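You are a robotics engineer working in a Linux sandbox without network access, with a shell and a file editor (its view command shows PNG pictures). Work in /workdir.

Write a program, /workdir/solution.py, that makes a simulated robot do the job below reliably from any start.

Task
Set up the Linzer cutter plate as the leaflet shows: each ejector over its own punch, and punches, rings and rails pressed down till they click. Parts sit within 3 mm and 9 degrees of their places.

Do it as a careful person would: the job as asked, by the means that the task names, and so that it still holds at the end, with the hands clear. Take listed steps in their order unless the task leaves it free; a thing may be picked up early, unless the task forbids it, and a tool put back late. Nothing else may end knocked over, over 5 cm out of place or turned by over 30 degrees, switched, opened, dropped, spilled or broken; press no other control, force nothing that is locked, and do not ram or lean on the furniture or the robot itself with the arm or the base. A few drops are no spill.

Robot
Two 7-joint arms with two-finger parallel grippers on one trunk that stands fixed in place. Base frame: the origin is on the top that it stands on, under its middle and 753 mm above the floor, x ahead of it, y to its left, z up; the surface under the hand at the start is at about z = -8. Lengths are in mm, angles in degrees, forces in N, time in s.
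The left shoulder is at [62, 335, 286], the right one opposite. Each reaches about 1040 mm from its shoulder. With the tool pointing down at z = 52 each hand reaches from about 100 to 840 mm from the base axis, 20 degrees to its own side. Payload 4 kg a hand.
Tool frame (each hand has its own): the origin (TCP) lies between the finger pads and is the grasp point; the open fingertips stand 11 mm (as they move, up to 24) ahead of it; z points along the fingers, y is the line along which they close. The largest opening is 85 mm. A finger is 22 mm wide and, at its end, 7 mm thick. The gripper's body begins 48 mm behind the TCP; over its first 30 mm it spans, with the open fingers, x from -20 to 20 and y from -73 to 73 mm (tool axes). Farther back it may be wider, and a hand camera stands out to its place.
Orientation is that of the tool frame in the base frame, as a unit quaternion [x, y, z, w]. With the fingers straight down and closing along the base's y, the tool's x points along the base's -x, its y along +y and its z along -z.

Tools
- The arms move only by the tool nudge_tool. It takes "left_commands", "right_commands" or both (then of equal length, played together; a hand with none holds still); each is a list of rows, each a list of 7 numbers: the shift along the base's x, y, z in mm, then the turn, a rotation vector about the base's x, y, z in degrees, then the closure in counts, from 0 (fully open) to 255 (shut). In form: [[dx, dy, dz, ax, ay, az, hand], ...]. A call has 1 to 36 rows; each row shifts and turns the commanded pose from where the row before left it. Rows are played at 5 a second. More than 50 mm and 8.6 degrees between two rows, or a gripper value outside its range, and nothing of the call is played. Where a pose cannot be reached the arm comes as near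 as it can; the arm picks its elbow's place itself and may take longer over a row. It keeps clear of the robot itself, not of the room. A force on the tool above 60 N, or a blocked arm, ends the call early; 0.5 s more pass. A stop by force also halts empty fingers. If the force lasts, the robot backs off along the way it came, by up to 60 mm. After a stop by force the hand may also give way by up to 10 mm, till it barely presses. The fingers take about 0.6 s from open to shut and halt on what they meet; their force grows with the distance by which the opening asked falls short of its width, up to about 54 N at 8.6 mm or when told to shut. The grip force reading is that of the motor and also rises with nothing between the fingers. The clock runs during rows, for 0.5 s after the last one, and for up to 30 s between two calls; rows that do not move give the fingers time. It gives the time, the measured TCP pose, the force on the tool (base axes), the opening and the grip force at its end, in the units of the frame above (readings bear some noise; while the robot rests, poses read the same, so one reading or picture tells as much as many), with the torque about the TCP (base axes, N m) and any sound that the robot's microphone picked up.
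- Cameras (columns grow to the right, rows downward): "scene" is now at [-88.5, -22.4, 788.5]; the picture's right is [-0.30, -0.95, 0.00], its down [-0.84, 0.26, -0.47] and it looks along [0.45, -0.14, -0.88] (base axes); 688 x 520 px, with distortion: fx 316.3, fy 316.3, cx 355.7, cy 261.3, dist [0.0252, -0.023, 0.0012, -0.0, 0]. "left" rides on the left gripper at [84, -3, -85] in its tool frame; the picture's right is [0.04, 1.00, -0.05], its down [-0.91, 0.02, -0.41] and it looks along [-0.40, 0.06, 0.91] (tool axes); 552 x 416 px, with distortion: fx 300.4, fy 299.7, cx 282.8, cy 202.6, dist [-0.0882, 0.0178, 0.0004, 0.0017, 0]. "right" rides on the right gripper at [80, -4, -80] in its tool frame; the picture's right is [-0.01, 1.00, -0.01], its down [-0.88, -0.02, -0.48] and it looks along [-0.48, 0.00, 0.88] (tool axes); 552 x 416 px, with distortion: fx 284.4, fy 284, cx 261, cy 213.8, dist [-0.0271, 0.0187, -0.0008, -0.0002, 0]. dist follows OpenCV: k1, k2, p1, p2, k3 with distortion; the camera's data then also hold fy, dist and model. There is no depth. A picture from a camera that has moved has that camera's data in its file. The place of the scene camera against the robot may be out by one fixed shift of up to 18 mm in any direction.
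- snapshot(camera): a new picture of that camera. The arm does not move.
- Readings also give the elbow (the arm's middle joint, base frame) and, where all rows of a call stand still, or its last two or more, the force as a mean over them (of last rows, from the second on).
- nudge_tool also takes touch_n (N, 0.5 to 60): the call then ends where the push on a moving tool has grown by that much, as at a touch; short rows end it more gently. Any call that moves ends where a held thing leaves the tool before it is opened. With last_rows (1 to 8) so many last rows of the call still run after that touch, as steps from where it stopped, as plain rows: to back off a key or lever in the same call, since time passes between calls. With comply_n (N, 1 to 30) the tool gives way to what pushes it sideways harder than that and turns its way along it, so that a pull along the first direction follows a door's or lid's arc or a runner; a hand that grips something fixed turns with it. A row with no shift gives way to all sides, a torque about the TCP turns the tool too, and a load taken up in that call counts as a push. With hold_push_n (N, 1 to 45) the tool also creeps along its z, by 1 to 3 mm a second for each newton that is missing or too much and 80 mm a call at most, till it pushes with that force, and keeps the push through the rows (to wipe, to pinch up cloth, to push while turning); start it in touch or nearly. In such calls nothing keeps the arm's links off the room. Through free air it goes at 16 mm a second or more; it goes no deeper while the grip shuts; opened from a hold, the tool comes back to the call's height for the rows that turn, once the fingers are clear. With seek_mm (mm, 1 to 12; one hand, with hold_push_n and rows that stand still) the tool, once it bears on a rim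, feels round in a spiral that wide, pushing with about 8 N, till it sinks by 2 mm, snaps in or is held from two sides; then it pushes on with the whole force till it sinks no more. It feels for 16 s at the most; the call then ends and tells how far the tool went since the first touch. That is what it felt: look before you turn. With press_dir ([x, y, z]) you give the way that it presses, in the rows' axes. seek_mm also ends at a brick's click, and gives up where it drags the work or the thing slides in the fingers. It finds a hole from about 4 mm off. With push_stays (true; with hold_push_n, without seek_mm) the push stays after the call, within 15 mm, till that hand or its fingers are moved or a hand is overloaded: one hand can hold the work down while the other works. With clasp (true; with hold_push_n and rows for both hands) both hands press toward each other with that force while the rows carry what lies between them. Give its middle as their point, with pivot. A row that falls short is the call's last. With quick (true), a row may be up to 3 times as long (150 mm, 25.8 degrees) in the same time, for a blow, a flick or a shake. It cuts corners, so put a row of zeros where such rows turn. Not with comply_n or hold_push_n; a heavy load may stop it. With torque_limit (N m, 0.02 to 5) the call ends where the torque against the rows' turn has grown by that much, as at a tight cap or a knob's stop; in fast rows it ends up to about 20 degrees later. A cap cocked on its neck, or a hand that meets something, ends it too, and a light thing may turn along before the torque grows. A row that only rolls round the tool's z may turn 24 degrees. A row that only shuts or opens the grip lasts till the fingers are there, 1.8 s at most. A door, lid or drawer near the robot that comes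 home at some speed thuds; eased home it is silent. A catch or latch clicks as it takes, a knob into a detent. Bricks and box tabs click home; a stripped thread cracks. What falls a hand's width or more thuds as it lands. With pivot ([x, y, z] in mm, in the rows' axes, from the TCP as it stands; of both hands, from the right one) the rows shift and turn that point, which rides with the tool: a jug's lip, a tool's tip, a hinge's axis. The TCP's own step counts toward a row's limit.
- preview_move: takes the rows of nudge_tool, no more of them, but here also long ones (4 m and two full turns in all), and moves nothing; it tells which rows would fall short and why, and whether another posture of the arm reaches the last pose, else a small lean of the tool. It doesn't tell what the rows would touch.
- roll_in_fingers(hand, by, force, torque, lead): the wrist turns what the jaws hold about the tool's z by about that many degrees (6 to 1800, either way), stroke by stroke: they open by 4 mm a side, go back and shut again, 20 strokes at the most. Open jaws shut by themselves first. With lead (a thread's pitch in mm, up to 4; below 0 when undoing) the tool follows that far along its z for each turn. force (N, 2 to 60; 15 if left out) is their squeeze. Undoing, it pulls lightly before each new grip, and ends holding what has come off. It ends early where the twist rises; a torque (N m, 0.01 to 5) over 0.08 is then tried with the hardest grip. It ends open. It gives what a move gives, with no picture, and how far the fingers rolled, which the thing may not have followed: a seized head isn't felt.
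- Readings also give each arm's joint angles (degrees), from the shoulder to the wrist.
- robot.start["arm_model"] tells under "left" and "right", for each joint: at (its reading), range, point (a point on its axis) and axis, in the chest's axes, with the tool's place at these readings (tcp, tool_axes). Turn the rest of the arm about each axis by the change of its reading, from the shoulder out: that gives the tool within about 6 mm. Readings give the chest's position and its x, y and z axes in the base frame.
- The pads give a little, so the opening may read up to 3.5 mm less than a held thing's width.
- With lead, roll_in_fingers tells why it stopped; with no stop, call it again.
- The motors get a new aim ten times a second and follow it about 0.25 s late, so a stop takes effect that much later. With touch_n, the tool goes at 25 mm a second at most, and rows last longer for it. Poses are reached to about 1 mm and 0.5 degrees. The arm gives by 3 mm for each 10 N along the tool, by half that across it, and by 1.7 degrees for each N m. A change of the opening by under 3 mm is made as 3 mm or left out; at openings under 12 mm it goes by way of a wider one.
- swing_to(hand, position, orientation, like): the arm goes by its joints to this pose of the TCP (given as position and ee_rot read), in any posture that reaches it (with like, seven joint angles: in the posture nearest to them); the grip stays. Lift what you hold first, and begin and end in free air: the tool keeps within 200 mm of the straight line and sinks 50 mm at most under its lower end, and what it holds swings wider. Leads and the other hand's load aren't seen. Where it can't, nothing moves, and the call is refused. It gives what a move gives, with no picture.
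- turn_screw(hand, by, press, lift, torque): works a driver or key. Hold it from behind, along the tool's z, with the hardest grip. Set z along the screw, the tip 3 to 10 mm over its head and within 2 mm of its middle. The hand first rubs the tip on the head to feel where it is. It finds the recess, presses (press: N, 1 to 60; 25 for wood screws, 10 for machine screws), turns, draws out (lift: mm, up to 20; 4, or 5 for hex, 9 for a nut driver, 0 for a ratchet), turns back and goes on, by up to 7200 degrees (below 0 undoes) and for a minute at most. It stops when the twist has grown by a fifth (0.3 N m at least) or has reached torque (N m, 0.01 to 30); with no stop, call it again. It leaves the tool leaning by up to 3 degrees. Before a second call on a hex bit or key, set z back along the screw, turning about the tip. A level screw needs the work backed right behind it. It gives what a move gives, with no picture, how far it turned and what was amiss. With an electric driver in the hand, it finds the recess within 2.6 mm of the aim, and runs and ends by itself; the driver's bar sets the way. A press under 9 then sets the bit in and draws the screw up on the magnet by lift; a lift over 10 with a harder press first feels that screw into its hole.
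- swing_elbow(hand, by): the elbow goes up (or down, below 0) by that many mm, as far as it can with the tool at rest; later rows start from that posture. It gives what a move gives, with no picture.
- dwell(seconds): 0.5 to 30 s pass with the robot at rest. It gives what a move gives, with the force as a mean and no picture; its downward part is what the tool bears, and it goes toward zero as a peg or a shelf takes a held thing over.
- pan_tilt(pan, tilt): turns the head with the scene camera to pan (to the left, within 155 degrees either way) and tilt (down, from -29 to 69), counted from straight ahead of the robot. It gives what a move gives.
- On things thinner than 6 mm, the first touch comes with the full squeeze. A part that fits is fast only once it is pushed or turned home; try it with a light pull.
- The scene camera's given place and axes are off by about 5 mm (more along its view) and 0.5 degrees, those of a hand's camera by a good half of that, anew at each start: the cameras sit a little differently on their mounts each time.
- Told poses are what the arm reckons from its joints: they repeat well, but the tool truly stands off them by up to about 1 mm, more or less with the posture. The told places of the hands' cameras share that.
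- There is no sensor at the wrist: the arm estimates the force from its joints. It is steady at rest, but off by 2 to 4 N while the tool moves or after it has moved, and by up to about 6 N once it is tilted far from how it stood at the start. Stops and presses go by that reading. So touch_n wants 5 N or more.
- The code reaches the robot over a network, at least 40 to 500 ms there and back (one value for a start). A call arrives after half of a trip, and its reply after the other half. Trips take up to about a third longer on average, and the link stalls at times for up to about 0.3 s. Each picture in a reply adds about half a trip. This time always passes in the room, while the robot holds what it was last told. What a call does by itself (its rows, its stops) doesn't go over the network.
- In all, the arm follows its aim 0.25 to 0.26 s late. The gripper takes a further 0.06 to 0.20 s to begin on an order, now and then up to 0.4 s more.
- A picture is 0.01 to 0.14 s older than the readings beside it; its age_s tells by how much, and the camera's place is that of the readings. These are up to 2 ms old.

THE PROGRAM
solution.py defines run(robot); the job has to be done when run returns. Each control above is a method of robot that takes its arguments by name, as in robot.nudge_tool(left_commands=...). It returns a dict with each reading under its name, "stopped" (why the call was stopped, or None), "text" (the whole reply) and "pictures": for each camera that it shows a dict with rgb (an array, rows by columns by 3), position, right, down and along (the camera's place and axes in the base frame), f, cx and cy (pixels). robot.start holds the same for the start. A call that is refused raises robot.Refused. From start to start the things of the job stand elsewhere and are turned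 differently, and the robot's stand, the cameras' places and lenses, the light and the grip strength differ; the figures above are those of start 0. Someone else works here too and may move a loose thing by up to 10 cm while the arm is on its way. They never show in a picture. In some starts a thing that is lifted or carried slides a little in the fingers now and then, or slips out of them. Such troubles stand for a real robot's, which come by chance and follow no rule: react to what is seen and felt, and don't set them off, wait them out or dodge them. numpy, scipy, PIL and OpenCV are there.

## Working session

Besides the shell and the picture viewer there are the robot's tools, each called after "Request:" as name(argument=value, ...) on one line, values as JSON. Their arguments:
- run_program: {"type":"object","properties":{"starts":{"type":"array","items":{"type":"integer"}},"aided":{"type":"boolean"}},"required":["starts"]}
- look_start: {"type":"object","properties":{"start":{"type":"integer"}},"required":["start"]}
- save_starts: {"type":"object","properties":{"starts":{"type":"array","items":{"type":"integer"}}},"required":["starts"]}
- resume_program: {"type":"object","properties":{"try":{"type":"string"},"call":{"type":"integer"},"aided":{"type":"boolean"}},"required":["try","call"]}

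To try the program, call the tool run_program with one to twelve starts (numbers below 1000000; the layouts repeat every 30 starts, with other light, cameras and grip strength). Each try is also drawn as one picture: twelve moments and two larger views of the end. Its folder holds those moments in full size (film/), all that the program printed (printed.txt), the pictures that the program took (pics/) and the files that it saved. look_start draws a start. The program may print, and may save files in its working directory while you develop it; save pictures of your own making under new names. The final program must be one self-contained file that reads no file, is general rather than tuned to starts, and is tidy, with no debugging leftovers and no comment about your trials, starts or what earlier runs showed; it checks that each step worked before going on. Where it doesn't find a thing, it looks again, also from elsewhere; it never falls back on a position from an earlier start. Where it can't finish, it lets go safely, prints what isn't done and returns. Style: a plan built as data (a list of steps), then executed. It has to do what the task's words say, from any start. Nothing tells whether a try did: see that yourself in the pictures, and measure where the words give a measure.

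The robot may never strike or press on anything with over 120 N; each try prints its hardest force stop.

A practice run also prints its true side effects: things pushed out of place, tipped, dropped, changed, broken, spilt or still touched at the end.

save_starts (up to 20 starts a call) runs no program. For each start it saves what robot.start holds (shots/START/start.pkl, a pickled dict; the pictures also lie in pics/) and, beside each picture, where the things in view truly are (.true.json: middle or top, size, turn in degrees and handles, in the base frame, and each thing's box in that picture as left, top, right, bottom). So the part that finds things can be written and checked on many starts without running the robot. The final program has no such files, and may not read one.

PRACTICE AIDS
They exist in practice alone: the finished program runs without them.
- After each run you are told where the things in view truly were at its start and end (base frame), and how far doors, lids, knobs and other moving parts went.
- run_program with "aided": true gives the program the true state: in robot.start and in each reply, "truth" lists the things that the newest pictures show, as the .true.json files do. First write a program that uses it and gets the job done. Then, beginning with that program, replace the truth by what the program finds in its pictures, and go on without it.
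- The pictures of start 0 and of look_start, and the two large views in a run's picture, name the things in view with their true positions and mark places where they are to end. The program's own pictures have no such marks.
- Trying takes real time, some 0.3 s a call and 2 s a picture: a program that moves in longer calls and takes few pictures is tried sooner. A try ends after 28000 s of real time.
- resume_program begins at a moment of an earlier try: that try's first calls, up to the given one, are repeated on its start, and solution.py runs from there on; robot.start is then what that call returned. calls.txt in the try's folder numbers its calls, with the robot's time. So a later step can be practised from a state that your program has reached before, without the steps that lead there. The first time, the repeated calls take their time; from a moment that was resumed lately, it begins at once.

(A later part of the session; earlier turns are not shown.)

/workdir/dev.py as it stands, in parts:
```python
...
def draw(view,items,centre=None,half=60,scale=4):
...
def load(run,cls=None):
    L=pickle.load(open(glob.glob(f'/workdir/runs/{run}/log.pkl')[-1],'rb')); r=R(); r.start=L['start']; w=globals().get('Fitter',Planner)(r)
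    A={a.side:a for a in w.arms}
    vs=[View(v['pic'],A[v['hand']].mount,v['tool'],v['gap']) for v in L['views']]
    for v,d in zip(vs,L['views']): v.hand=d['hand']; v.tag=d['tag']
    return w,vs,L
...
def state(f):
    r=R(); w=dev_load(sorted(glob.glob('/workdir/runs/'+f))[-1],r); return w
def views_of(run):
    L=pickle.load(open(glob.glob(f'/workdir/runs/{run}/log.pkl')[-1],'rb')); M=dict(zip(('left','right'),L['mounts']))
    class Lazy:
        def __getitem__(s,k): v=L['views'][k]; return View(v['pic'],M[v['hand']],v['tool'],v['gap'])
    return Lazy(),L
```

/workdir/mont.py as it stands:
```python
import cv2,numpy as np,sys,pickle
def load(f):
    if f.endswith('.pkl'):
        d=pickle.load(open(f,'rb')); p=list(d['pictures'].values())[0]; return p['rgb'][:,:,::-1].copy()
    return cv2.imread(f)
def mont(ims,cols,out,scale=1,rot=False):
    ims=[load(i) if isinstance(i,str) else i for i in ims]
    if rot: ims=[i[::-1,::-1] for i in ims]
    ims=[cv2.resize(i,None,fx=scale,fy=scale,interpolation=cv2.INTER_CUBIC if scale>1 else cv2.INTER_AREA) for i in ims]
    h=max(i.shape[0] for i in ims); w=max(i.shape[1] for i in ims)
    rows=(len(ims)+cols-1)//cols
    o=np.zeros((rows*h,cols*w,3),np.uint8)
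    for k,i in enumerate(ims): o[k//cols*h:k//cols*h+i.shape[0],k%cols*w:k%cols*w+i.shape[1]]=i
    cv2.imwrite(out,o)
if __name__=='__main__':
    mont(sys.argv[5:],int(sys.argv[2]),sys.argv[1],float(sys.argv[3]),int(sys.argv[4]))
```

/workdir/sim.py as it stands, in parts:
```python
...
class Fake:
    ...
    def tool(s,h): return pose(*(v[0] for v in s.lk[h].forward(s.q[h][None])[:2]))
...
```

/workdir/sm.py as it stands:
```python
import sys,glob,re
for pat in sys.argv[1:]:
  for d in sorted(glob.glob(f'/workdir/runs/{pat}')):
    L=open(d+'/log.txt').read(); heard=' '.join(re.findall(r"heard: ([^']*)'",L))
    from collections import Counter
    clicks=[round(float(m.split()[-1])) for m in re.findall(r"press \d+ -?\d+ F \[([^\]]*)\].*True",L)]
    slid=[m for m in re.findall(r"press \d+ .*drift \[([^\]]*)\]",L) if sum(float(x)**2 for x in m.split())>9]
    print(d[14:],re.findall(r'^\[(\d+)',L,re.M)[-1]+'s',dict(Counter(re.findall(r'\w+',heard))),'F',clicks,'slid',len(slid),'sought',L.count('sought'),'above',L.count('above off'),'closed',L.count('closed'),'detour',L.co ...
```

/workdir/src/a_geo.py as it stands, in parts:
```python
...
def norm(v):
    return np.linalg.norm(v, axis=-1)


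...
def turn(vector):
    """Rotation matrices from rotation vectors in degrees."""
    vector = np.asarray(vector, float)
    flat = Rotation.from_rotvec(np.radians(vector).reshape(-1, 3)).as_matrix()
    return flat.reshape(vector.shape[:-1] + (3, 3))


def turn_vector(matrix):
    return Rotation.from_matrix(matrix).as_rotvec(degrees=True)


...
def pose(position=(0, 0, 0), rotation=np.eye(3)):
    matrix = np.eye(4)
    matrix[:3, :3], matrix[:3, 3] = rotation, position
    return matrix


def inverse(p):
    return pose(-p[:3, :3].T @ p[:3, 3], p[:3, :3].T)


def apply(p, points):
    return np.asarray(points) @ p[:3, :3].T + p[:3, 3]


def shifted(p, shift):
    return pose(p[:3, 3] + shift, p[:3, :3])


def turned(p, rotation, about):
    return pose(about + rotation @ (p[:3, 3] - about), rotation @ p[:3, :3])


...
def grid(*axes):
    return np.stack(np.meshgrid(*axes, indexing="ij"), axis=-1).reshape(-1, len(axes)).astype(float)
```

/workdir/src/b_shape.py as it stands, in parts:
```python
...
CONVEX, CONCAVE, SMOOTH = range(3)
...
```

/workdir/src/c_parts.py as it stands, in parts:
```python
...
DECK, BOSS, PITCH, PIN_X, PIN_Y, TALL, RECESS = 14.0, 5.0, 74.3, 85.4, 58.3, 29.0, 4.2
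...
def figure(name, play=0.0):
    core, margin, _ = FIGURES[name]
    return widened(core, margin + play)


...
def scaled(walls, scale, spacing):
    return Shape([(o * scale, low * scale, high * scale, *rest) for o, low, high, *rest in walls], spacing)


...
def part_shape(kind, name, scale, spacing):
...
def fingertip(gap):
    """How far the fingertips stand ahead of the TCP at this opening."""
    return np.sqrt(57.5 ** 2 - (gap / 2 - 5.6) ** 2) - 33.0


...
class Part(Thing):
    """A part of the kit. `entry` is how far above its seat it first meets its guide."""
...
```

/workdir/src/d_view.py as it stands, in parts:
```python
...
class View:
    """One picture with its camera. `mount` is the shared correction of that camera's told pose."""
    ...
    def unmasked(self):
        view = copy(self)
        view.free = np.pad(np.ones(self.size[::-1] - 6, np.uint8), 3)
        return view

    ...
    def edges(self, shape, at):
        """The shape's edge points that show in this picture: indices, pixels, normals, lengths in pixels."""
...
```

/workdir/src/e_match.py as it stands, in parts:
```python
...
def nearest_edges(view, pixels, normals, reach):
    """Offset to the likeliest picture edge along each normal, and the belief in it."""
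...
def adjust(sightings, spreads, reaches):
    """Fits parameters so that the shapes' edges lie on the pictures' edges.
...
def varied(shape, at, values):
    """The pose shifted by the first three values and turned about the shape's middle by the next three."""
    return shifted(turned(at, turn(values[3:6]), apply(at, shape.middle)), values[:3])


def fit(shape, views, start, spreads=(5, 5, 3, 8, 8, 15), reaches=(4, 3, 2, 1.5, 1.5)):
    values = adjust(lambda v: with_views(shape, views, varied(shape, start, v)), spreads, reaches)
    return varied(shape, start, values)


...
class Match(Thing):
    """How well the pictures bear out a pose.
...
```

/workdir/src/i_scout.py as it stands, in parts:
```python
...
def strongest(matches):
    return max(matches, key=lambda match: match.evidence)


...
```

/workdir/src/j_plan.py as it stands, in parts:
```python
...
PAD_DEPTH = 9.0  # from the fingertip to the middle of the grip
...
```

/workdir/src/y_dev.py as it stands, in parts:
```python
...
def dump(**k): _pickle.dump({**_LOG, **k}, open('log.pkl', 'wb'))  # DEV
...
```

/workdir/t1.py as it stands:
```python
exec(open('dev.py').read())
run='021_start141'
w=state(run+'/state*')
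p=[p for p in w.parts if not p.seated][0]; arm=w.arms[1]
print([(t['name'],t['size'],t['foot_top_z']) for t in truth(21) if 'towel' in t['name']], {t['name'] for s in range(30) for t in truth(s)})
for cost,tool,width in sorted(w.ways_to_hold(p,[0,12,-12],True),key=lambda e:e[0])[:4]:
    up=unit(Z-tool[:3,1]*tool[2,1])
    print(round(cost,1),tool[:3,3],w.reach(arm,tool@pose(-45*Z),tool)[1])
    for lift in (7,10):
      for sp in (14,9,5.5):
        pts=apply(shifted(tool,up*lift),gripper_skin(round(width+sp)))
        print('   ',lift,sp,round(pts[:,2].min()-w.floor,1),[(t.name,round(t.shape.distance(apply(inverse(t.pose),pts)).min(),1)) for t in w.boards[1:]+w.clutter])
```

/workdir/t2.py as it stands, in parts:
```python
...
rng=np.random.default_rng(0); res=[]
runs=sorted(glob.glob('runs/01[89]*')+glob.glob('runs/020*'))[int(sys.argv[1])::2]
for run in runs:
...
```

```bash
cd /workdir; sed -i "s/(t\['name'\],t\['size'\],t\['foot_top_z'\]) for/t for/" t1.py; python3 t1.py | cut -c1-600; cat ds/out.txt; grep -B42 -m1 "diamond punch does not click" runs/021_start123/log.txt | sed 's/  */ /g' | grep -v travel| cut -c1-190; echo ...;  grep -A24 -m1 "v10[0-9]\] closed diamond\|v11[0-9]\] closed diamond\|v12[0-9]\] closed diamond" runs/021_start123/log.txt | sed 's/  */ /g' | grep -v -E "travel|reply"| cut -c1-170
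```

```text
[{'name': 'green towel', 'centre': [281.0, -702.0, 17.0], 'corners': [[179.0, -753.0, 5.0], [368.0, -754.0, 4.0], [427.0, -674.0, -4.0], [177.0, -670.0, -4.0]], 'top_z': 67.0, 'own_corners': [[316.0, -660.0, -5.0], [178.0, -747.0, 19.0], [299.0, -643.0, -7.0], [427.0, -674.0, -4.0]], 'lies_open': 0.16}] {'heart punch', 'diamond ejector', 'green towel', 'heart ejector', 'punch board', 'star punch', 'ring board', 'star ejector', 'fluted ring', 'diamond punch', 'cutter plate leaflet', 'roller rail', 'cutter plate'}
10.5 [ 406.68 -546.86   18.22] 0.28614565233102707
    7 14 1.1 [('board', 13.8), ('unsurveyed table', -9.3)]
    7 9 1.9 [('board', 12.0), ('unsurveyed table', -8.7)]
    7 5.5 2.4 [('board', 10.9), ('unsurveyed table', -8.4)]
    10 14 3.7 [('board', 16.4), ('unsurveyed table', -8.7)]
    10 9 4.5 [('board', 14.6), ('unsurveyed table', -7.7)]
    10 5.5 5.0 [('board', 13.5), ('unsurveyed table', -7.1)]
10.5 [ 270.69 -548.77   18.38] 0.4120354772595099
    7 14 1.3 [('board', 14.0), ('unsurveyed table', -9.1)]
    7 9 2.1 [('board', 12.2), ('unsurveyed table', -8.6)]
    7 5.5 2.6 [('board', 11.1), ('unsurveyed table', -8.3)]
    10 14 3.8 [('board', 16.6), ('unsurveyed table', -10.6)]
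    10 9 4.6 [('board', 14.7), ('unsurveyed table', -9.6)]
    10 5.5 5.1 [('board', 13.7), ('unsurveyed table', -9.0)]
10.5 [ 406.68 -546.86   18.22] 0.2861645975150019
    7 14 1.1 [('board', 13.8), ('unsurveyed table', -9.3)]
    7 9 1.9 [('board', 12.0), ('unsurveyed table', -8.7)]
    7 5.5 2.4 [('board', 10.9), ('unsurveyed table', -8.4)]
    10 14 3.7 [('board', 16.4), ('unsurveyed table', -8.7)]
    10 9 4.5 [('board', 14.6), ('unsurveyed table', -7.7)]
    10 5.5 5.0 [('board', 13.5), ('unsurveyed table', -7.1)]
10.5 [ 270.69 -548.77   18.38] 0.4120667009280976
    7 14 1.3 [('board', 14.0), ('unsurveyed table', -9.1)]
    7 9 2.1 [('board', 12.2), ('unsurveyed table', -8.6)]
    7 5.5 2.6 [('board', 11.1), ('unsurveyed table', -8.3)]
    10 14 3.8 [('board', 16.6), ('unsurveyed table', -10.6)]
    10 9 4.6 [('board', 14.7), ('unsurveyed table', -9.6)]
    10 5.5 5.1 [('board', 13.7), ('unsurveyed table', -9.0)]
[931 v44] ends diamond punch 0 [0.29046066082048005, None]
[931 v44] grip diamond punch tilt 0 seat right cost 2.0 w 18.5 open 32.5 z [ 0. 0. -1.] x [0.63 0.78 0. ] goal [336. -44. 6.]
[935 v45] standoff 0.84 216 [-0.02 -0.69 -0. ] [170.45 157.06 7.69]
[938 v45] reply right nudge_tool 6 {'touch_n': 12} 438.7 [170.7, 156.5, 31.5] F [-0.1, 1.4, 0.2] gap 32.3 []
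[939 v45] closed diamond punch 19.1 expected 18.5 F [-0.3 1. 0.1] 96.7
[946 v46] hold diamond punch 0.81 63 [ 0.41 -0.01 0.24] [ 0.2 0.08 -0.8 ] gap 19.1
[946 v46] hold diamond punch 0.84 68 [-0.22 -0.13 1.18] [ 0.07 0.31 -0.52] gap 19.1
[946 v46] so [0.59 0.02 0. ]
[946 v46] plate 0.83 1430 [0.18 1.44 0.09] 0.13
[951 v46] above off [-0.24 0.03 8.58] [0.3 0.53 0.12] F [0.9 1.2 0.2] gap 19.1 click 1
[953 v46] reply right nudge_tool 5 {'touch_n': 7} 450.8 [336.0, -42.1, 47.5] F [0.2, 0.8, 4.9] gap 19.1 []
[953 v46] lowered off [0.06 0.03 1.88] [0.3 0.53 0.12] F [0.2 0.8 4.9] gap 19.1 click 1
[954 v47] hold diamond punch 0.66 43 [-0.32 -0.19 -0.16] [-0.05 1.21 -0.32] gap 19.1
[954 v47] hold diamond punch 0.79 55 [ 2.03 -0.21 0.6 ] [ 0.45 -17.9 -2.43] gap 19.1
[954 v47] so [ 1. -0.4 5.47]
[954 v47] NOT IN True
[959 v48] hold diamond punch 0.57 27 [0.48 0.15 0.07] [-0.47 3.76 0.73] gap 19.1
[959 v48] hold diamond punch 0.79 60 [-2.4 0.16 0.08] [-0.85 19.58 2.87] gap 19.1
[959 v48] so [-6.65 -0.06 0. ]
[959 v48] plate 0.9 935 [-0.31 0.54 0.57] 0.0
[967 v48] above off [-0.2 0.11 8.32] [-0.21 -0.16 -0.36] F [0.6 1. 0.5] gap 19.5 click 1
[969 v48] reply right nudge_tool 5 {'touch_n': 7} 462.3 [339.3, -44.5, 51.8] F [1.4, 0.6, 2.7] gap 19.5 []
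[969 v48] lowered off [ 0.2 -0.09 0.92] [ 0.23 -0.29 -0.26] F [1.4 0.6 2.7] gap 19.5 click 1
[970 v49] hold diamond punch 0.75 54 [-0.05 -0.22 -0. ] [ 0.27 1.11 -1.25] gap 19.5
[970 v49] hold diamond punch 0.84 71 [ 1.27 -0.63 -2.45] [-0.2 -0.21 -0.14] gap 19.5
[970 v49] so [-0.61 -0.8 -0. ]
[974 v50] plate 0.82 1610 [ 0.57 -0.3 -0.02] -0.02
[974 v50] seated? diamond punch 0.54 [-0.35 0.5 0.77] [-0.36 -0.28 -2.3 ] click 1 0.18110987961196243
[979 v50] reply right nudge_tool 4 {'touch_n': 7} 471.6 [336.5, -42.1, 67.0] F [-0.6, 0.8, 0.7] gap 0.0 ['stopped in row 4 (right hand): the force on the tool changed by as much as was asked
[979 v50] touched diamond punch [ 0.4 -0.12 4.42] [-0.6 0.8 0.7]
[980 v50] press 14 13 F [-0.4 1.7 12.3] drift [ 0. -0.1 -0.1] 0.0 False
[982 v50] press 23 24 F [ 0. 1.1 22.5] drift [-0.1 -0.2 -0.2] 0.0 False
[983 v50] press 31 32 F [-0.1 0.9 30.5] drift [-0.1 -0.1 -0.3] 0.0 False
[984 v50] press 37 39 F [ 0.1 1.5 36.8] drift [-0.1 -0.1 -0.3] 0.0 False
[985 v50] press 42 44 F [ 0.1 1.5 42.9] drift [-0.2 -0.2 -0.4] 0.0 False
[986 v50] press 46 47 F [-0.4 1.1 45.2] drift [-0.2 -0.2 -0.4] 0.0 False
[988 v50] press 46 48 F [-0.8 0.9 47.1] drift [ 0. 0. -0.4] 0.0 False
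[991 v50] TROUBLE the diamond punch does not click there
...
[1300 v123] closed diamond punch 19.5 expected 18.5 F [-2.5 0. 1.8] 97.0
[1305 v124] hold diamond punch 0.63 40 [ 0.71 -0.12 0.09] [-0.14 -0.06 0.54] gap 19.5
[1305 v124] hold diamond punch 0.9 72 [-0.17 -0.38 -1.01] [ 0.51 -8.46 -0.3 ] gap 19.5
[1305 v124] so [ 0.05 -0.37 -0. ]
[1305 v124] plate 0.93 1610 [-0.22 -0.21 -0.23] -0.02
[1311 v124] above off [-0.07 -0.08 8.31] [-0.21 0.04 0.16] F [-0.5 0.9 0.4] gap 19.5 click 1
[1314 v124] lowered off [-0.07 -0.18 2.31] [-0.21 0.04 0.16] F [-0.5 0.9 1.6] gap 19.5 click 1
[1314 v125] hold diamond punch 0.82 61 [-0.25 -0.04 -0.14] [-0.14 1.76 -0.02] gap 19.5
[1314 v125] hold diamond punch 0.82 61 [-0.01 0.03 -0.49] [ 0.03 1.88 -0.25] gap 19.5
[1314 v125] so [-0.58 -0.07 0. ]
[1319 v126] plate 0.9 1640 [ 0.35 -0.04 -0.09] -0.01
[1319 v126] seated? diamond punch 0.81 [ 0.46 -0.02 1.15] [ 0.13 0.05 -0.08] click 1 0.0723890491463668
[1324 v126] touched diamond punch [ 0.42 -0.06 1.94] [-1.1 1.5 -0.2]
[1326 v126] press 14 14 F [-0.4 1.7 11.6] drift [-0.5 -0.3 -0.2] 0.0 False
[1327 v126] press 23 26 F [-1. 1.4 22.3] drift [-0.5 -0.4 -0.3] 0.0 False
[1329 v126] press 31 34 F [-0.8 0.9 29. ] drift [-0.5 -0.1 -1.1] 0.0 True
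[1332 v126] ===== star ejector over its punch call 579
[1336 v126] grip star ejector tilt 0 seat left cost 7.6 w 46.0 open 60.0 z [-0.47 -0.17 -0.87] x [ 0.82 0.3 -0.49] goal [332. 119. 12.]
```

```bash
cd /workdir; cat > t1.py <<'E'
exec(open('dev.py').read())
run='021_start123'
V,L=views_of(run); w=state(run+'/state*'); p=Part('punch','diamond',w.scale)
a=[];b=[]
for n in (46,47,48,49,50,124):
    N=[x for x in L['notes'] if x['n']==n and x['what'] in('hold','verify')][0]; v=V[n-1]
    c=apply(v.tool,[0,0,22]) if 'prior' in N else apply(N['pose'],p.shape.middle)
    a.append(draw(v.unmasked(),[],c,52,2))
    b.append(draw(v.unmasked(),[(p.shape,N['pose'])]+([(p.shape,v.tool@N['prior'])] if 'prior' in N else []),c,52,2))
mont(a+b,6,'v/a.png',1.2)
E
python3 t1.py; grep -h "touched .* punch" runs/0{18,19,2}*/log.txt | sed 's/[][]/ /g' | awk '{print $8}' | sort -n | tr '\n' ' '; cat ds/out.txt; ls ds
```

```text
0.64 0.9 0.92 1.04 1.08 1.1 1.13 1.22 1.27 1.29 1.3 1.33 1.38 1.41 1.43 1.46 1.49 1.56 1.6 1.62 1.62 1.65 1.69 1.71 1.74 1.75 1.78 1.79 1.8 1.81 1.85 1.86 1.87 1.89 1.92 1.92 1.93 1.94 1.97 1.98 2.06 2.13 2.22 2.23 2.26 2.27 2.3 2.31 2.36 2.42 2.59 3.53 4.42 018_start61.pkl
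018_start68.pkl
out.txt
```

View /workdir/v/a.png

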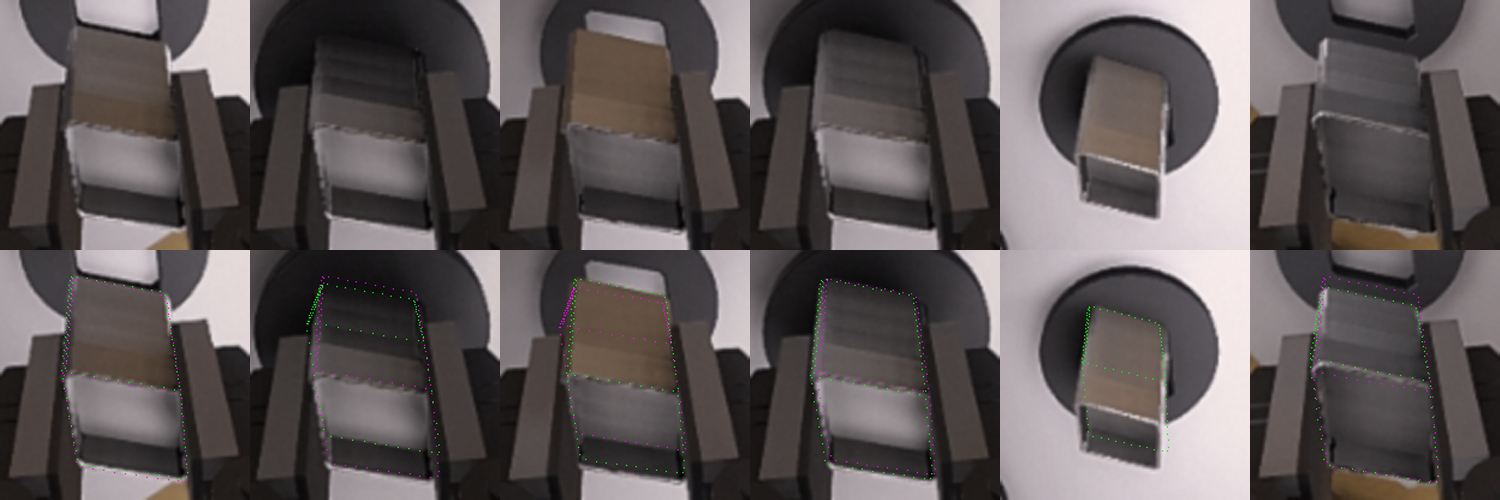

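```bash
cd /workdir; ls ds; cat ds/out.txt; ps aux | grep b5 | grep -v grep | wc -l; grep -n RECESS src/*.py; cat hs.py
```

```text
018_start61.pkl
018_start68.pkl
019_start62.pkl
019_start82.pkl
019_start87.pkl
019_start89.pkl
out.txt
019_start89 fixed heart punch [ 6.93 -7.89 -3.76]
4
src/c_parts.py:4:DECK, BOSS, PITCH, PIN_X, PIN_Y, TALL, RECESS = 14.0, 5.0, 74.3, 85.4, 58.3, 29.0, 4.2
import glob,re,numpy as np
np.set_printoptions(precision=1,suppress=True)
from collections import defaultdict
D=defaultdict(list)
for d in sorted(glob.glob('runs/01[689]*')+glob.glob('runs/02*')):
    Ls=open(d+'/log.txt').read().split('\n'); H=[(i,l) for i,l in enumerate(Ls) if '] hold ' in l]
    for (i,a),(j,b) in zip(H[::2],H[1::2]):
        name=re.search(r'hold ([a-z ]+)',a).group(1).strip(); f=lambda l:np.array([float(x) for x in re.findall(r'-?\d+\.?\d*',l.split(name)[1])])
        A,B=f(a),f(b); D[name].append(B[2:5]@[-.62,0,.78])
        if B[0]>A[0]+0.075 or abs(A[2:8]).max()>3.5:
            nxt=next((l for l in Ls[j:j+9] if 'lowered' in l),''); z=re.findall(r'off \[([^\]]*)\]',nxt); g=[l for l in Ls[:i] if '] grip' in l][-1]
            print(d[-3:],a.split(']')[0].split()[1],name,A[0],A[2:8],B[0],B[2:8],z[0].split()[-1] if z else '',re.search(r'tilt \d+ (\w+)',g).group(1))
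for k,v in D.items(): print(k,len(v),np.percentile(v,[5,25,50,75,95]))
```

```bash
cd /workdir; cat > t3.py <<'E'
exec(open('dev.py').read())
from collections import defaultdict
H=[]
for r in sorted(glob.glob('runs/01[89]*')+glob.glob('runs/02*')):
    V,L=views_of(r[5:])
    for N in L['notes']:
        if N['what'] in('hold','verify') and 'punch' in N['name']:
            v=L['views'][N['n']-1]; H.append((r[14:],N,v,L['mounts'][v['hand']=='right'],L['scale']))
pickle.dump(H,open('ds/holds.pk','wb'))
out=defaultdict(list)
for r,N,v,m,s in H:
    if N['what']!='hold' or N['pose'][2,2]<0.9: continue
    view=View(v['pic'],m,v['tool'],v['gap']); n=N['name'].split()[0]; row=[]
    for d in np.arange(2.5,9,0.5):
        sh=scaled([(figure(n),0,TALL,False,False),(figure(n,-0.6),TALL-d,TALL,True,True)],s,2.0)
        i,px,nr,l=view.edges(sh,N['pose']); k=(sh.wall[i]==1)&(sh.kind[i]==CONCAVE)&(sh.along[i,2]==0)
        o,t=nearest_edges(view,px,nr,1.5); row.append((t*np.exp(-(o/1.5)**2))[k].mean() if k.any() else np.nan)
    out[n].append(row)
print(np.arange(2.5,9,0.5))
for n in out: print(n,len(out[n]),np.nanmean(out[n],0))
E
python3 t3.py
```

```text
[2.5 3.  3.5 4.  4.5 5.  5.5 6.  6.5 7.  7.5 8.  8.5]
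star 40 [0.33 0.32 0.33 0.36 0.38 0.41 0.48 0.59 0.59 0.49 0.34 0.26 0.24]
heart 68 [0.29 0.26 0.24 0.24 0.27 0.31 0.38 0.46 0.49 0.45 0.38 0.38 0.38]
diamond 58 [0.2  0.2  0.27 0.38 0.44 0.45 0.55 0.65 0.58 0.4  0.26 0.2  0.17]
```

```bash
cd /workdir; cat > t3.py <<'E'
exec(open('dev.py').read())
H=pickle.load(open('ds/holds.pk','rb')); S=[];ims=[]
for r,N,v,m,s in H:
    view=View(v['pic'],m,v['tool'],v['gap']); n=N['name'].split()[0]; row=[]
    shapes=[part_shape('punch',n,s,2.0),scaled([(figure(n),0,TALL,False,False),(figure(n,-0.6),TALL-6.2,TALL,True,True)],s,2.0)]
    sh=shapes[1]; sh.length[(sh.wall==1)&(sh.points[:,2]>sh.height-0.1)]=0
    if N['what']=='verify':
        S.append([Match(sh,[view],fit(sh,[view],N['pose'],(1,1,1,1,1,3),(3,2,1.5))).share for sh in shapes])
        if min(S[-1])<0.6: print('verify',r,N['n'],n,np.array(S[-1]))
        continue
    for sh in shapes:
        def match(start, spreads, reaches):
            def place(values): return view.tool @ varied(sh, start, values)
            return Match(sh, [view], place(adjust(lambda v: [(sh, view, place(v))], spreads, reaches)))
        hold=N['prior']; best = match(hold, (0.6, 0.4, 0.4, 1, 2, 2), (5, 3, 2, 1.5))
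        pad = Z * (fingertip(v['gap']) - PAD_DEPTH)
        slid = [shifted(turned(hold, turn(Y * tip), pad), [x, 0, z]) for x, z, tip in grid((-4, 0, 4), (0, 4, 8), (-16, -8, 0, 8, 16))]+[hold @ pose(rotation=turn(Z * roll)) for roll in range(-60, 61, 12)]
        other = strongest(match(start, (2, 0.6, 2, 2, 6, 5), (6, 4, 2, 1.5)) for start in slid)
        d=inverse(view.tool)@other.pose@inverse(hold)
        row.append((round(best.share,2),round(other.share,2),(apply(d,pad)-pad).round(1),turn_vector(d[:3,:3]).round()))
    if any(x[1]>x[0]+0.07 for x in row):
        print(len(ims),r,N['n'],n,*row[0],'|',*row[1])
        ims.append(draw(view.unmasked(),[(sh,other.pose),(sh,best.pose)],apply(view.tool,[0,0,22]),52,3))
mont(ims,6,'v/a.png',0.9); print(np.mean(S,0))
E
python3 t3.py | sed 's/  */ /g'
```

```text
0 61 38 heart 0.67 0.78 [-2.9 0.7 4.4] [ 1. -0. -2.] | 0.62 0.78 [-3. 0.7 4.6] [ 1. -0. -2.]
1 61 42 heart 0.76 0.82 [-1.5 -0. 1.3] [-1. 0. -0.] | 0.71 0.86 [-2.9 0.2 3.2] [-1. 1. -1.]
2 61 47 diamond 0.32 0.87 [ 1.4 -0.1 2.4] [1. 0. 0.] | 0.37 0.86 [ 2. -0.1 1.6] [1. 1. 0.]
3 68 27 heart 0.47 0.62 [-4.5 0.4 3.8] [ 0. -1. 2.] | 0.44 0.67 [-2.8 0. 1.6] [-0. 0. 0.]
4 68 31 heart 0.71 0.82 [-1.2 -0.1 2.7] [ 0. 5. -1.] | 0.67 0.83 [-1.3 -0. 2.9] [ 0. 5. -1.]
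5 62 27 heart 0.79 0.88 [ 0.9 -0.5 -0.1] [-2. 1. 2.] | 0.65 0.85 [-3.1 -0.7 4.4] [-1. 0. 2.]
6 62 31 heart 0.82 0.9 [-2.6 -0.2 3.7] [ 0. 1. -0.] | 0.77 0.9 [-2.6 -0.2 3.6] [ 0. 1. -0.]
7 82 23 heart 0.78 0.86 [-1. -0.2 1.3] [-1. 0. -1.] | 0.78 0.86 [-1. -0.2 1.3] [-1. 0. -1.]
8 82 31 heart 0.66 0.84 [-3.3 -0.3 3.2] [ 1. -1. 0.] | 0.66 0.76 [-3.3 -0.3 3.2] [ 1. -1. 0.]
9 82 40 diamond 0.72 0.81 [-0.3 0.4 0.2] [-1. 0. 2.] | 0.81 0.82 [-0.4 0.4 0.3] [-1. 0. 2.]
10 87 23 heart 0.73 0.84 [-4.4 -0.1 4.8] [-1. 0. 1.] | 0.6 0.76 [-4. -0.2 4.3] [-1. 1. 0.]
11 87 27 heart 0.5 0.74 [-3. 0.3 0.2] [-0. -7. -1.] | 0.49 0.65 [-4.5 0.3 2.3] [-0. -3. 1.]
verify 87 28 heart [0.46 0.37]
verify 87 29 heart [0.29 0.33]
verify 87 30 heart [0.26 0.25]
12 87 37 heart 0.61 0.72 [-2. -1.1 1.4] [-3. 1. 3.] | 0.44 0.63 [-0. -1.1 0.5] [-2. 11. 3.]
13 87 41 heart 0.75 0.88 [-0.9 0.9 2.3] [-0. -1. 1.] | 0.75 0.88 [-0.9 0.9 2.3] [-0. -1. 1.]
14 87 45 heart 0.78 0.81 [-3.3 0.4 3. ] [ 0. 2. -1.] | 0.63 0.74 [-3.9 0.4 4. ] [ 0. 1. -1.]
verify 87 50 heart [0.61 0.59]
15 89 31 heart 0.74 0.81 [-0.8 1. 1.3] [1. 0. 1.] | 0.65 0.79 [-2.1 0.7 2.9] [ 0. 1. -1.]
16 101 18 star 0.6 0.72 [-3.3 -0.2 2.6] [-1. -1. -0.] | 0.56 0.66 [-3.8 -0.2 3.2] [-0. -0. -0.]
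verify 101 20 star [0.47 0.49]
verify 101 21 star [0.53 0.54]
verify 101 22 star [0.59 0.57]
17 101 26 heart 0.71 0.81 [-2. -0.3 4.2] [-0. -0. -2.] | 0.69 0.8 [-2. -0.3 4.2] [-0. 0. -2.]
18 101 27 heart 0.59 0.67 [-3.2 0.7 3.9] [0. 2. 1.] | 0.63 0.67 [-3.3 0.7 4.3] [1. 2. 1.]
19 101 32 diamond 0.74 0.88 [-1.4 0. 2.7] [ 0. 7. -1.] | 0.74 0.88 [-1.4 0. 2.7] [ 0. 7. -1.]
20 101 41 diamond 0.56 0.69 [-4.1 -0.2 4.1] [-0. -2. -0.] | 0.61 0.72 [-3.9 -0.2 3.9] [-0. -1. 1.]
21 103 85 heart 0.7 0.8 [-3.3 0.4 3.5] [-0. 1. -0.] | 0.63 0.74 [-3.1 0.3 3.2] [-1. 1. 0.]
22 103 95 diamond 0.72 0.85 [-0.4 -0.4 -0.1] [-0. 0. -1.] | 0.77 0.82 [-0.3 -0.4 -0.3] [-0. -0. -1.]
23 103 96 diamond 0.6 0.71 [-1. -0.2 1. ] [ 0. -1. -2.] | 0.64 0.74 [-4.4 -0.1 5.4] [-0. 0. 2.]
24 106 24 heart 0.84 0.88 [-0.5 -1.3 1.3] [-2. 2. 2.] | 0.58 0.82 [-3.7 -1.2 4.7] [-2. 1. 1.]
25 106 28 heart 0.56 0.71 [-2.6 0.1 3.5] [0. 1. 1.] | 0.54 0.64 [-2.6 0.1 3.4] [-0. 1. 1.]
verify 106 30 heart [0.47 0.45]
verify 106 31 heart [0.29 0.27]
verify 106 32 heart [0.3 0.32]
26 106 39 heart 0.57 0.86 [-2.5 0.7 2.4] [ 1. -8. -1.] | 0.59 0.82 [-1.7 0.7 1.4] [ 1. -8. -1.]
27 106 55 diamond 0.67 0.77 [-3. 0.3 3.2] [-0. -2. 0.] | 0.67 0.72 [-3. 0.3 3.3] [-0. -2. 1.]
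verify 108 20 star [0.6 0.6]
28 108 30 heart 0.91 0.89 [-4.3 0. 3.8] [2. 0. 1.] | 0.79 0.89 [-4.1 -0. 3.5] [2. 0. 1.]
29 108 35 heart 0.6 0.84 [-4. 0.6 3.6] [ 1. 0. -1.] | 0.62 0.77 [-4. 0.6 3.6] [ 0. 0. -1.]
30 108 44 diamond 0.76 0.77 [-3.6 -0.4 5.7] [-0. 4. 3.] | 0.7 0.81 [ 0.2 -0.4 1. ] [ 0. -0. 1.]
31 108 45 diamond 0.64 0.75 [-4.1 -0.1 3.7] [-0. -2. -2.] | 0.63 0.75 [-4. -0.2 3.7] [-0. -2. -1.]
verify 111 28 star [0.53 0.54]
32 111 32 heart 0.76 0.88 [-2.9 -0.1 3.4] [ 1. -3. -1.] | 0.59 0.69 [-2.8 -0.1 3.2] [ 1. -3. -1.]
33 111 55 heart 0.72 0.8 [-5.5 0.1 6.3] [-0. -3. 1.] | 0.71 0.8 [-5.5 0.1 6.3] [-0. -3. 1.]
34 111 59 heart 0.78 0.78 [-1. -0.7 0.9] [0. 1. 2.] | 0.66 0.75 [-3.9 -0.6 4.1] [1. 0. 1.]
35 111 64 heart 0.59 0.66 [-3.6 -0.1 3.9] [ 0. 0. -3.] | 0.63 0.65 [-3.3 -0. 3.5] [ 0. -1. -2.]
verify 111 65 heart [0.6 0.56]
36 111 77 diamond 0.76 0.87 [ 0.5 -0.1 1.1] [1. 2. 3.] | 0.8 0.9 [-2.1 -0.2 3.7] [-0. 0. 0.]
37 111 78 diamond 0.7 0.82 [-4. -0.2 3.8] [ 0. -4. -2.] | 0.74 0.85 [-4.2 -0.2 4. ] [ 0. -3. -2.]
38 91 30 heart 0.59 0.82 [-2.3 -0.8 2.2] [-0. -8. 1.] | 0.66 0.83 [-1.6 -0.7 1.2] [-0. -8. 1.]
39 91 40 heart 0.54 0.8 [-4.6 0.4 4.3] [ 1. 1. -1.] | 0.59 0.74 [-4.8 0.4 4.6] [ 0. 1. -1.]
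40 91 50 diamond 0.57 0.86 [-0.6 1.3 1.9] [13. 2. 16.] | 0.56 0.84 [-0.6 1.3 1.9] [13. 2. 16.]
41 91 55 diamond 0.61 0.81 [ 0.6 -0.3 -0.5] [ 0. -7. -1.] | 0.68 0.76 [-5.2 -0.7 6. ] [-0. -1. 1.]
42 95 28 heart 0.75 0.83 [-2. -0. 2.3] [-0. 0. -0.] | 0.65 0.75 [-2.5 -0.1 3. ] [-0. 0. -1.]
43 95 29 heart 0.54 0.64 [-3.2 -0.6 3.5] [-1. 2. 1.] | 0.57 0.61 [-4.5 -0.9 5.1] [-2. 1. -3.]
44 95 34 diamond 0.65 0.76 [ 0.1 0.8 -1.6] [ 3. 4. -2.] | 0.52 0.61 [ 0.1 0.7 -1.6] [ 3. 4. -2.]
45 95 38 diamond 0.39 0.65 [0.3 0.8 0.4] [12. 1. 0.] | 0.39 0.65 [0.3 0.8 0.4] [12. 1. 0.]
46 95 42 diamond 0.1 0.54 [-2.3 -2.5 -1.2] [-20. 4. 11.] | 0.14 0.53 [-4.1 -0.3 4.2] [-2. 19. 9.]
47 95 46 diamond 0.63 0.83 [-0.4 -0.3 -0.7] [-0. 1. -0.] | 0.82 0.84 [-0.4 -0.3 -0.6] [-0. 1. -0.]
verify 120 20 star [0.59 0.58]
48 120 28 heart 0.78 0.86 [-1.1 0.7 0.5] [ 0. 0. -1.] | 0.72 0.78 [-1.5 0.6 1. ] [-0. 0. -0.]
49 120 29 heart 0.52 0.66 [ 1.2 -0.2 0.4] [ -0. -21. 1.] | 0.52 0.58 [-2.9 -0.1 3.6] [-2. 4. 3.]
50 120 30 heart 0.4 0.77 [-0.8 0.2 0.1] [ 1. 22. -2.] | 0.37 0.71 [-1. 0. 0.3] [ 1. 22. -1.]
51 120 31 heart 0.51 0.66 [-3.8 0.2 3.8] [-1. 3. 3.] | 0.55 0.67 [-3.7 0.1 3.6] [-1. 3. 3.]
verify 120 32 heart [0.6 0.59]
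52 120 41 diamond 0.05 0.45 [-4.1 0.1 -0.7] [ 1. 1. -8.] | 0.11 0.42 [-3.3 0.3 -1.4] [ 1. 3. -10.]
53 123 19 star 0.63 0.7 [-3. -1.5 1.5] [-0. 0. 70.] | 0.65 0.74 [-4.3 -0.4 4.6] [-1. -0. -1.]
54 123 30 heart 0.6 0.66 [-6.2 0.2 8.6] [-1. -1. -2.] | 0.58 0.77 [-1.5 -0.1 8.5] [ 1. 21. 1.]
55 123 35 heart 0.65 0.74 [-3.8 0.2 6. ] [-1. 0. 1.] | 0.58 0.69 [-3.8 0.2 5.9] [-1. 0. 1.]
56 123 36 heart 0.74 0.78 [-3.5 -0. 4.5] [ 1. 1. -1.] | 0.55 0.7 [-3.5 -0.1 4.5] [ 1. 1. -0.]
57 123 47 diamond 0.66 0.79 [ 4.5 -0.2 1. ] [ 0. -18. -2.] | 0.71 0.78 [-3.5 -0.5 3. ] [ 0. 0. -0.]
58 123 48 diamond 0.57 0.79 [-6.9 -0.1 0.4] [-1. 20. 3.] | 0.52 0.86 [-4.8 -0.1 -3.1] [-1. 18. 4.]
59 123 49 diamond 0.75 0.84 [ 1.3 -0.7 -2.4] [-0. -0. -0.] | 0.73 0.84 [ 1.4 -0.7 -2.6] [-0. -0. 0.]
verify 123 50 diamond [0.54 0.49]
60 123 124 diamond 0.63 0.9 [ 0.8 -0.3 -1. ] [ 1. -8. -0.] | 0.54 0.82 [ 0.7 -0.3 -0.8] [ 0. -8. -0.]
61 124 18 star 0.47 0.57 [-3.6 -0.1 4.4] [-0. -1. -1.] | 0.45 0.55 [-4.1 -0.4 -0. ] [ -1. -20. -0.]
verify 124 20 star [0.63 0.57]
62 124 28 heart 0.71 0.8 [-2.3 0.5 3.8] [ 1. 1. -1.] | 0.71 0.78 [-2.2 0.5 3.5] [ 1. 1. -1.]
63 124 29 heart 0.49 0.79 [-4. -0.5 4. ] [-1. 1. 1.] | 0.57 0.78 [-4. -0.5 4. ] [-1. 1. 1.]
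64 124 34 diamond 0.55 0.63 [ 0.5 0.2 -1.7] [ 1. -0. -1.] | 0.54 0.62 [ 0.5 0.2 -1.7] [ 1. -0. -1.]
65 124 38 diamond 0.67 0.78 [-3.3 -0.2 1.6] [-1. 2. 1.] | 0.56 0.63 [-3.1 -0.1 1.5] [-1. 2. 1.]
66 124 42 diamond 0.65 0.69 [-1.2 0. 1.1] [-0. -0. -2.] | 0.62 0.7 [-1.1 -0. 0.8] [-0. -0. -1.]
67 124 43 diamond 0.56 0.63 [-4.1 -0.3 3.9] [-0. -3. -2.] | 0.56 0.69 [-4.3 -0.2 4.1] [-0. -3. -1.]
verify 124 44 diamond [0.61 0.57]
verify 126 20 star [0.59 0.57]
68 126 33 heart 0.63 0.72 [-4. 0.1 5.6] [-1. 0. -0.] | 0.55 0.65 [-4.1 0.1 5.5] [-1. 0. -0.]
69 126 34 heart 0.62 0.7 [-4.7 -0. 5. ] [ 0. 1. -0.] | 0.52 0.65 [-4.6 -0.2 6.7] [1. 5. 1.]
70 127 19 star 0.66 0.74 [-0.4 -0.3 -0.7] [-0. -2. -3.] | 0.64 0.68 [-2.5 -0.5 2.2] [ 0. 0. -0.]
71 127 24 heart 0.47 0.68 [-7.2 14.9 6.8] [43. 2. 43.] | 0.46 0.68 [-7.2 14.9 6.8] [43. 2. 43.]
72 127 29 heart 0.68 0.78 [-3.1 0.3 2.7] [0. 1. 1.] | 0.61 0.74 [-3.2 0.3 3. ] [ 0. 0. -0.]
73 127 34 diamond 0.55 0.75 [-0.3 0.6 3.9] [ 2. 16. -5.] | 0.57 0.64 [-0.5 0.2 -0.1] [ 3. 0. -1.]
74 127 38 diamond 0.47 0.71 [ 1.1 -0.1 2.3] [-1. -0. -3.] | 0.35 0.63 [0.6 0. 3.1] [-0. -1. -2.]
75 133 24 heart 0.79 0.94 [1. 1. 0.5] [ 3. 1. -2.] | 0.61 0.86 [0.5 1. 1.2] [ 3. 1. -2.]
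76 133 28 heart 0.71 0.8 [-2. 0.4 2.8] [ 0. 0. -0.] | 0.63 0.8 [-2.8 0.5 4. ] [ 0. 1. -0.]
77 133 29 heart 0.58 0.73 [-3.6 0.1 5.1] [-1. 3. 3.] | 0.66 0.75 [-3.6 0.2 5.1] [-1. 3. 2.]
78 133 34 diamond 0.65 0.93 [-0.9 -0.9 -0.7] [-8. 0. 5.] | 0.62 0.83 [-0.8 -0.8 -0.9] [-8. 1. 5.]
79 133 38 diamond 0.58 0.77 [ 1.2 -0. -1.8] [-0. 3. 2.] | 0.61 0.67 [ 0.5 0. -1.3] [1. 3. 6.]
80 133 39 diamond 0.63 0.74 [-4.4 -0. 3.9] [-0. -4. -2.] | 0.64 0.78 [-4.2 0. 3.7] [ 0. -4. -2.]
81 136 24 heart 0.7 0.92 [1.3 0.1 0.6] [ 1. 3. -1.] | 0.72 0.83 [1.3 0.1 0.5] [ 1. 4. -1.]
82 136 28 heart 0.66 0.81 [-2.2 -0.5 3.8] [-0. 0. -1.] | 0.64 0.71 [-2.2 -0.6 3.8] [-0. -0. -1.]
83 136 29 heart 0.7 0.78 [-3.9 -0. 4.4] [ 1. -1. 2.] | 0.63 0.73 [-4.9 -0.1 7.5] [1. 3. 2.]
84 136 34 diamond 0.6 0.69 [-0.7 0.3 1.2] [-0. 0. 2.] | 0.62 0.7 [-0.8 0.2 1.3] [-0. 0. 2.]
85 141 27 star 0.68 0.76 [-2.7 0.2 6.7] [0. 6. 0.] | 0.68 0.76 [-2.7 0.2 6.7] [0. 6. 0.]
86 141 47 heart 0.89 0.9 [-4.1 -0.3 3.9] [ 1. 1. -0.] | 0.73 0.85 [-3.7 -0.3 3.5] [ 1. 1. -0.]
87 141 51 heart 0.69 0.79 [-3. 0.3 2.9] [ 0. 1. -1.] | 0.68 0.8 [-3. 0.3 2.9] [-0. 1. -1.]
88 141 57 diamond 0.65 0.77 [-1.6 0.4 2.5] [-2. 1. -2.] | 0.65 0.77 [-1.6 0.4 2.5] [-2. 1. -2.]
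89 141 61 diamond 0.79 0.87 [-1.5 -0.4 0.9] [-2. 1. 1.] | 0.78 0.81 [-1. -0.3 0.5] [-2. 1. 1.]
90 141 65 diamond 0.66 0.84 [-1.8 -0.5 4.5] [ 0. 0. -1.] | 0.67 0.81 [-2.4 -0.8 5.4] [-0. 0. 0.]
91 141 66 diamond 0.61 0.71 [ 3.4 -0. -1.3] [ 0. -16. -1.] | 0.66 0.72 [-1.7 -0.4 2.6] [-0. -0. 1.]
[0.67 0.65]
```

View /workdir/v/a.png

```text
read_image /workdir/v/a.png failed: ret.returncode=1, ret.stderr=b'convert: the picture is 1686x4496 pixels; each side may be at most 4096\n'
```

```bash
cd /workdir; cat > t3.py <<'E'
exec(open('dev.py').read())
from collections import defaultdict
H=pickle.load(open('ds/holds.pk','rb')); out=defaultdict(list)
G=grid((0,.25,.5,.75),(-.25,0,.25,.5),(0,.6))
for r,N,v,m,s in H:
    if N['what']!='hold' or N['pose'][2,2]<0.9: continue
    view=View(v['pic'],m,v['tool'],v['gap']); n=N['name'].split()[0]; row=[]
    pad = Z * (fingertip(v['gap']) - PAD_DEPTH); hold=inverse(view.tool)@N['pose']
    moved, sight = apply(hold @ inverse(N['prior']), pad) - pad, pad - apply(inverse(view.tool), view.eye)
    if norm(turn_vector((hold@inverse(N['prior']))[:3,:3]))>6: continue
    hold=shifted(hold,-sight*(moved@sight)/(sight@sight))
    for top,bot,low in G:
        sh=scaled([(figure(n),0,TALL-low,False,False)],s,2.0); c=sh.outline.mean(0)
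        f=sh.points[:,2:]/sh.height; nn=sh.face_a[:,:2]+sh.face_b[:,:2]; nn=nn/(1+(sh.face_a*sh.face_b)[:,:2].sum(1))[:,None]
        sh.points[:,:2]-=nn*np.where(f>0.99,top,bot)
        place=lambda values: view.tool @ varied(sh, hold, values)
        row.append(Match(sh,[view],place(adjust(lambda v: [(sh, view, place(v))], (.3,.3,.3,1,1,1),(2,1.5)))).share)
    out[n].append(row)
for n in out: print(n,len(out[n]));print((100*np.mean(out[n],0)).reshape(4,4,2).transpose(0,2,1).reshape(4,8).round(1))
E
python3 t3.py; ls ds | wc -l
```

```text
star 40
[[66.  65.6 77.7 76.2 66.8 66.  77.  75.7]
 [66.1 65.5 76.  74.7 65.6 64.8 73.4 72.4]
 [63.4 62.6 69.7 69.4 61.6 61.  62.6 62.1]
 [63.6 62.5 68.  66.8 59.2 58.7 59.7 59.6]]
heart 62
[[69.7 71.8 81.2 80.7 71.3 73.7 82.4 81.7]
 [70.7 73.  82.3 82.1 71.  73.7 81.5 81.2]
 [70.5 73.4 81.7 81.7 71.9 74.3 80.9 81. ]
 [68.2 70.6 74.4 74.8 65.8 68.4 70.5 70.9]]
diamond 48
[[74.3 75.5 84.7 84.5 75.5 75.8 84.2 84. ]
 [74.2 74.6 82.  81.9 71.8 71.2 76.9 76.7]
 [68.5 67.9 71.6 71.5 66.3 67.  68.1 68. ]
 [64.4 64.2 63.8 63.7 64.5 66.1 66.3 66.2]]
24
```

```bash
cd /workdir; for k in ring rail; do grep -h "touched $k" runs/0{18,19,2}*/log.txt | sed 's/[][]/ /g' | awk '{print $7}' | sort -n | tail -12| tr '\n' ' '; echo; done; grep -h -A9 "touched .* 3.53" runs/0{18,19,2}*/log.txt | cut -c1-110; grep -h "lowered off" runs/0{18,19,2}*/log.txt | sed 's/[][]/ /g' | awk '{print $7}' | sort -n | tail -22| tr '\n' ' '; cat ds/out.txt; python3 sm.py '021*'
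```

```text
2.28 2.32 2.35 2.42 2.44 2.51 2.54 2.62 2.85 3.13 3.64 3.74 
2.39 2.4 2.45 2.46 2.51 2.56 2.6 2.62 2.77 2.95 3.23 3.49 
[1660 v102] touched star punch [-0.55 -0.23  3.53] [-3.6 -0.5  0.6]
[1662 v102]   reply left nudge_tool 2 {} 1055.8 [318.8, -44.4, 56.1] F [-4.5, -1.3, 11.8] gap 0.0 ['heard: sna
[1662 v102]   press 14 13 F [-4.5 -1.3 11.8] drift [-0.1  0.5 -1.3] 0.0 True
[1665 v102] ===== ring round an ejector call 687
[1669 v102] grip ring tilt 2 seat left cost 5.0 w 47.2 open 61.2 z [-0.18 -0.33 -0.93] x [ 0.47  0.8  -0.37] g
[1675 v102] travel left [ 223.64 -388.69   92.57] 34 [  74.   52.   -0.   73.  -18.   27. -149.] [ 14.   2.  2
[1677 v103] travel left [ 226.26 -399.18   92.57] 8 [ 65.  71.  -0.  30. -30.  75. -93.] [  3.   0.  15.  -0. 
[1678 v104] inspect ring left {'ring': (0.77, 2.33)} moved [-1.48 -1.17 -1.44] [0.72, 0.81]
[1678 v104] grip ring tilt 1 seat left cost 5.5 w 47.2 open 61.2 z [-0.29 -0.15 -0.94] x [ 0.83  0.45 -0.33] g
[1680 v104] travel left [ 230.09 -388.96   76.74] 3 [ 69.  75.  -0.  19. -19.  84. -96.] [  3.   0.  20.   0. 
4.27 4.3 4.39 4.41 4.42 4.46 4.55 4.55 4.89 5.2 5.24 5.31 5.92 11.9 14.25 19.98 22.07 23.34 23.54 24.45 24.57 24.57 019_start89 fixed heart punch [ 6.93 -7.89 -3.76]
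020_start103 fixed star punch [ 0.01  0.21 -0.86]
020_start111 fixed roller rail [ 0.57 -1.25 -0.1 ]
020_start90 fixed heart punch [-0.27 -0.75  0.15]
020_start95 fixed heart punch [ 9.14 -5.94  7.44]
021_start124 fixed fluted ring [-0.04 -0.2  -1.41]
021_start124 fixed roller rail [-0.34 -1.   -1.33]
021_start126 fixed diamond punch [ 0.05  0.8  -1.56]
021_start120 1609s {'snap': 8} F [22, 19, 30, 18, 19, 22, 22, 22] slid 0 sought 1 above 13 closed 16 detour 0 joints 4 refused 0 limit 0 blocked 0
021_start123 2261s {'snap': 9, 'pop': 1} F [22, 30, 29, 35, 40, 19, 41, 20, 19] slid 1 sought 3 above 15 closed 18 detour 2 joints 7 refused 0 limit 0 blocked 2
021_start124 2454s {'snap': 6} F [42, 40, 41, 11] slid 0 sought 0 above 9 closed 12 detour 1 joints 11 refused 0 limit 0 blocked 1
021_start126 1852s {'snap': 2} F [33, 37] slid 0 sought 1 above 2 closed 3 detour 0 joints 9 refused 0 limit 0 blocked 0
021_start127 1346s {'snap': 8} F [6, 7, 21, 20, 22, 20, 32] slid 0 sought 2 above 11 closed 14 detour 0 joints 4 refused 0 limit 0 blocked 0
021_start133 1350s {'snap': 8} F [20, 21, 21, 20, 20, 23, 20, 20] slid 0 sought 1 above 11 closed 13 detour 0 joints 3 refused 0 limit 0 blocked 0
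021_start136 2911s {'snap': 7} F [36, 39, 36, 9, 10, 11, 7] slid 0 sought 0 above 11 closed 14 detour 0 joints 10 refused 0 limit 0 blocked 0
021_start141 2846s {'snap': 8, 'pop': 1} F [42, 36, 12, 40, 34] slid 1 sought 3 above 13 closed 20 detour 7 joints 19 refused 0 limit 0 blocked 10
```

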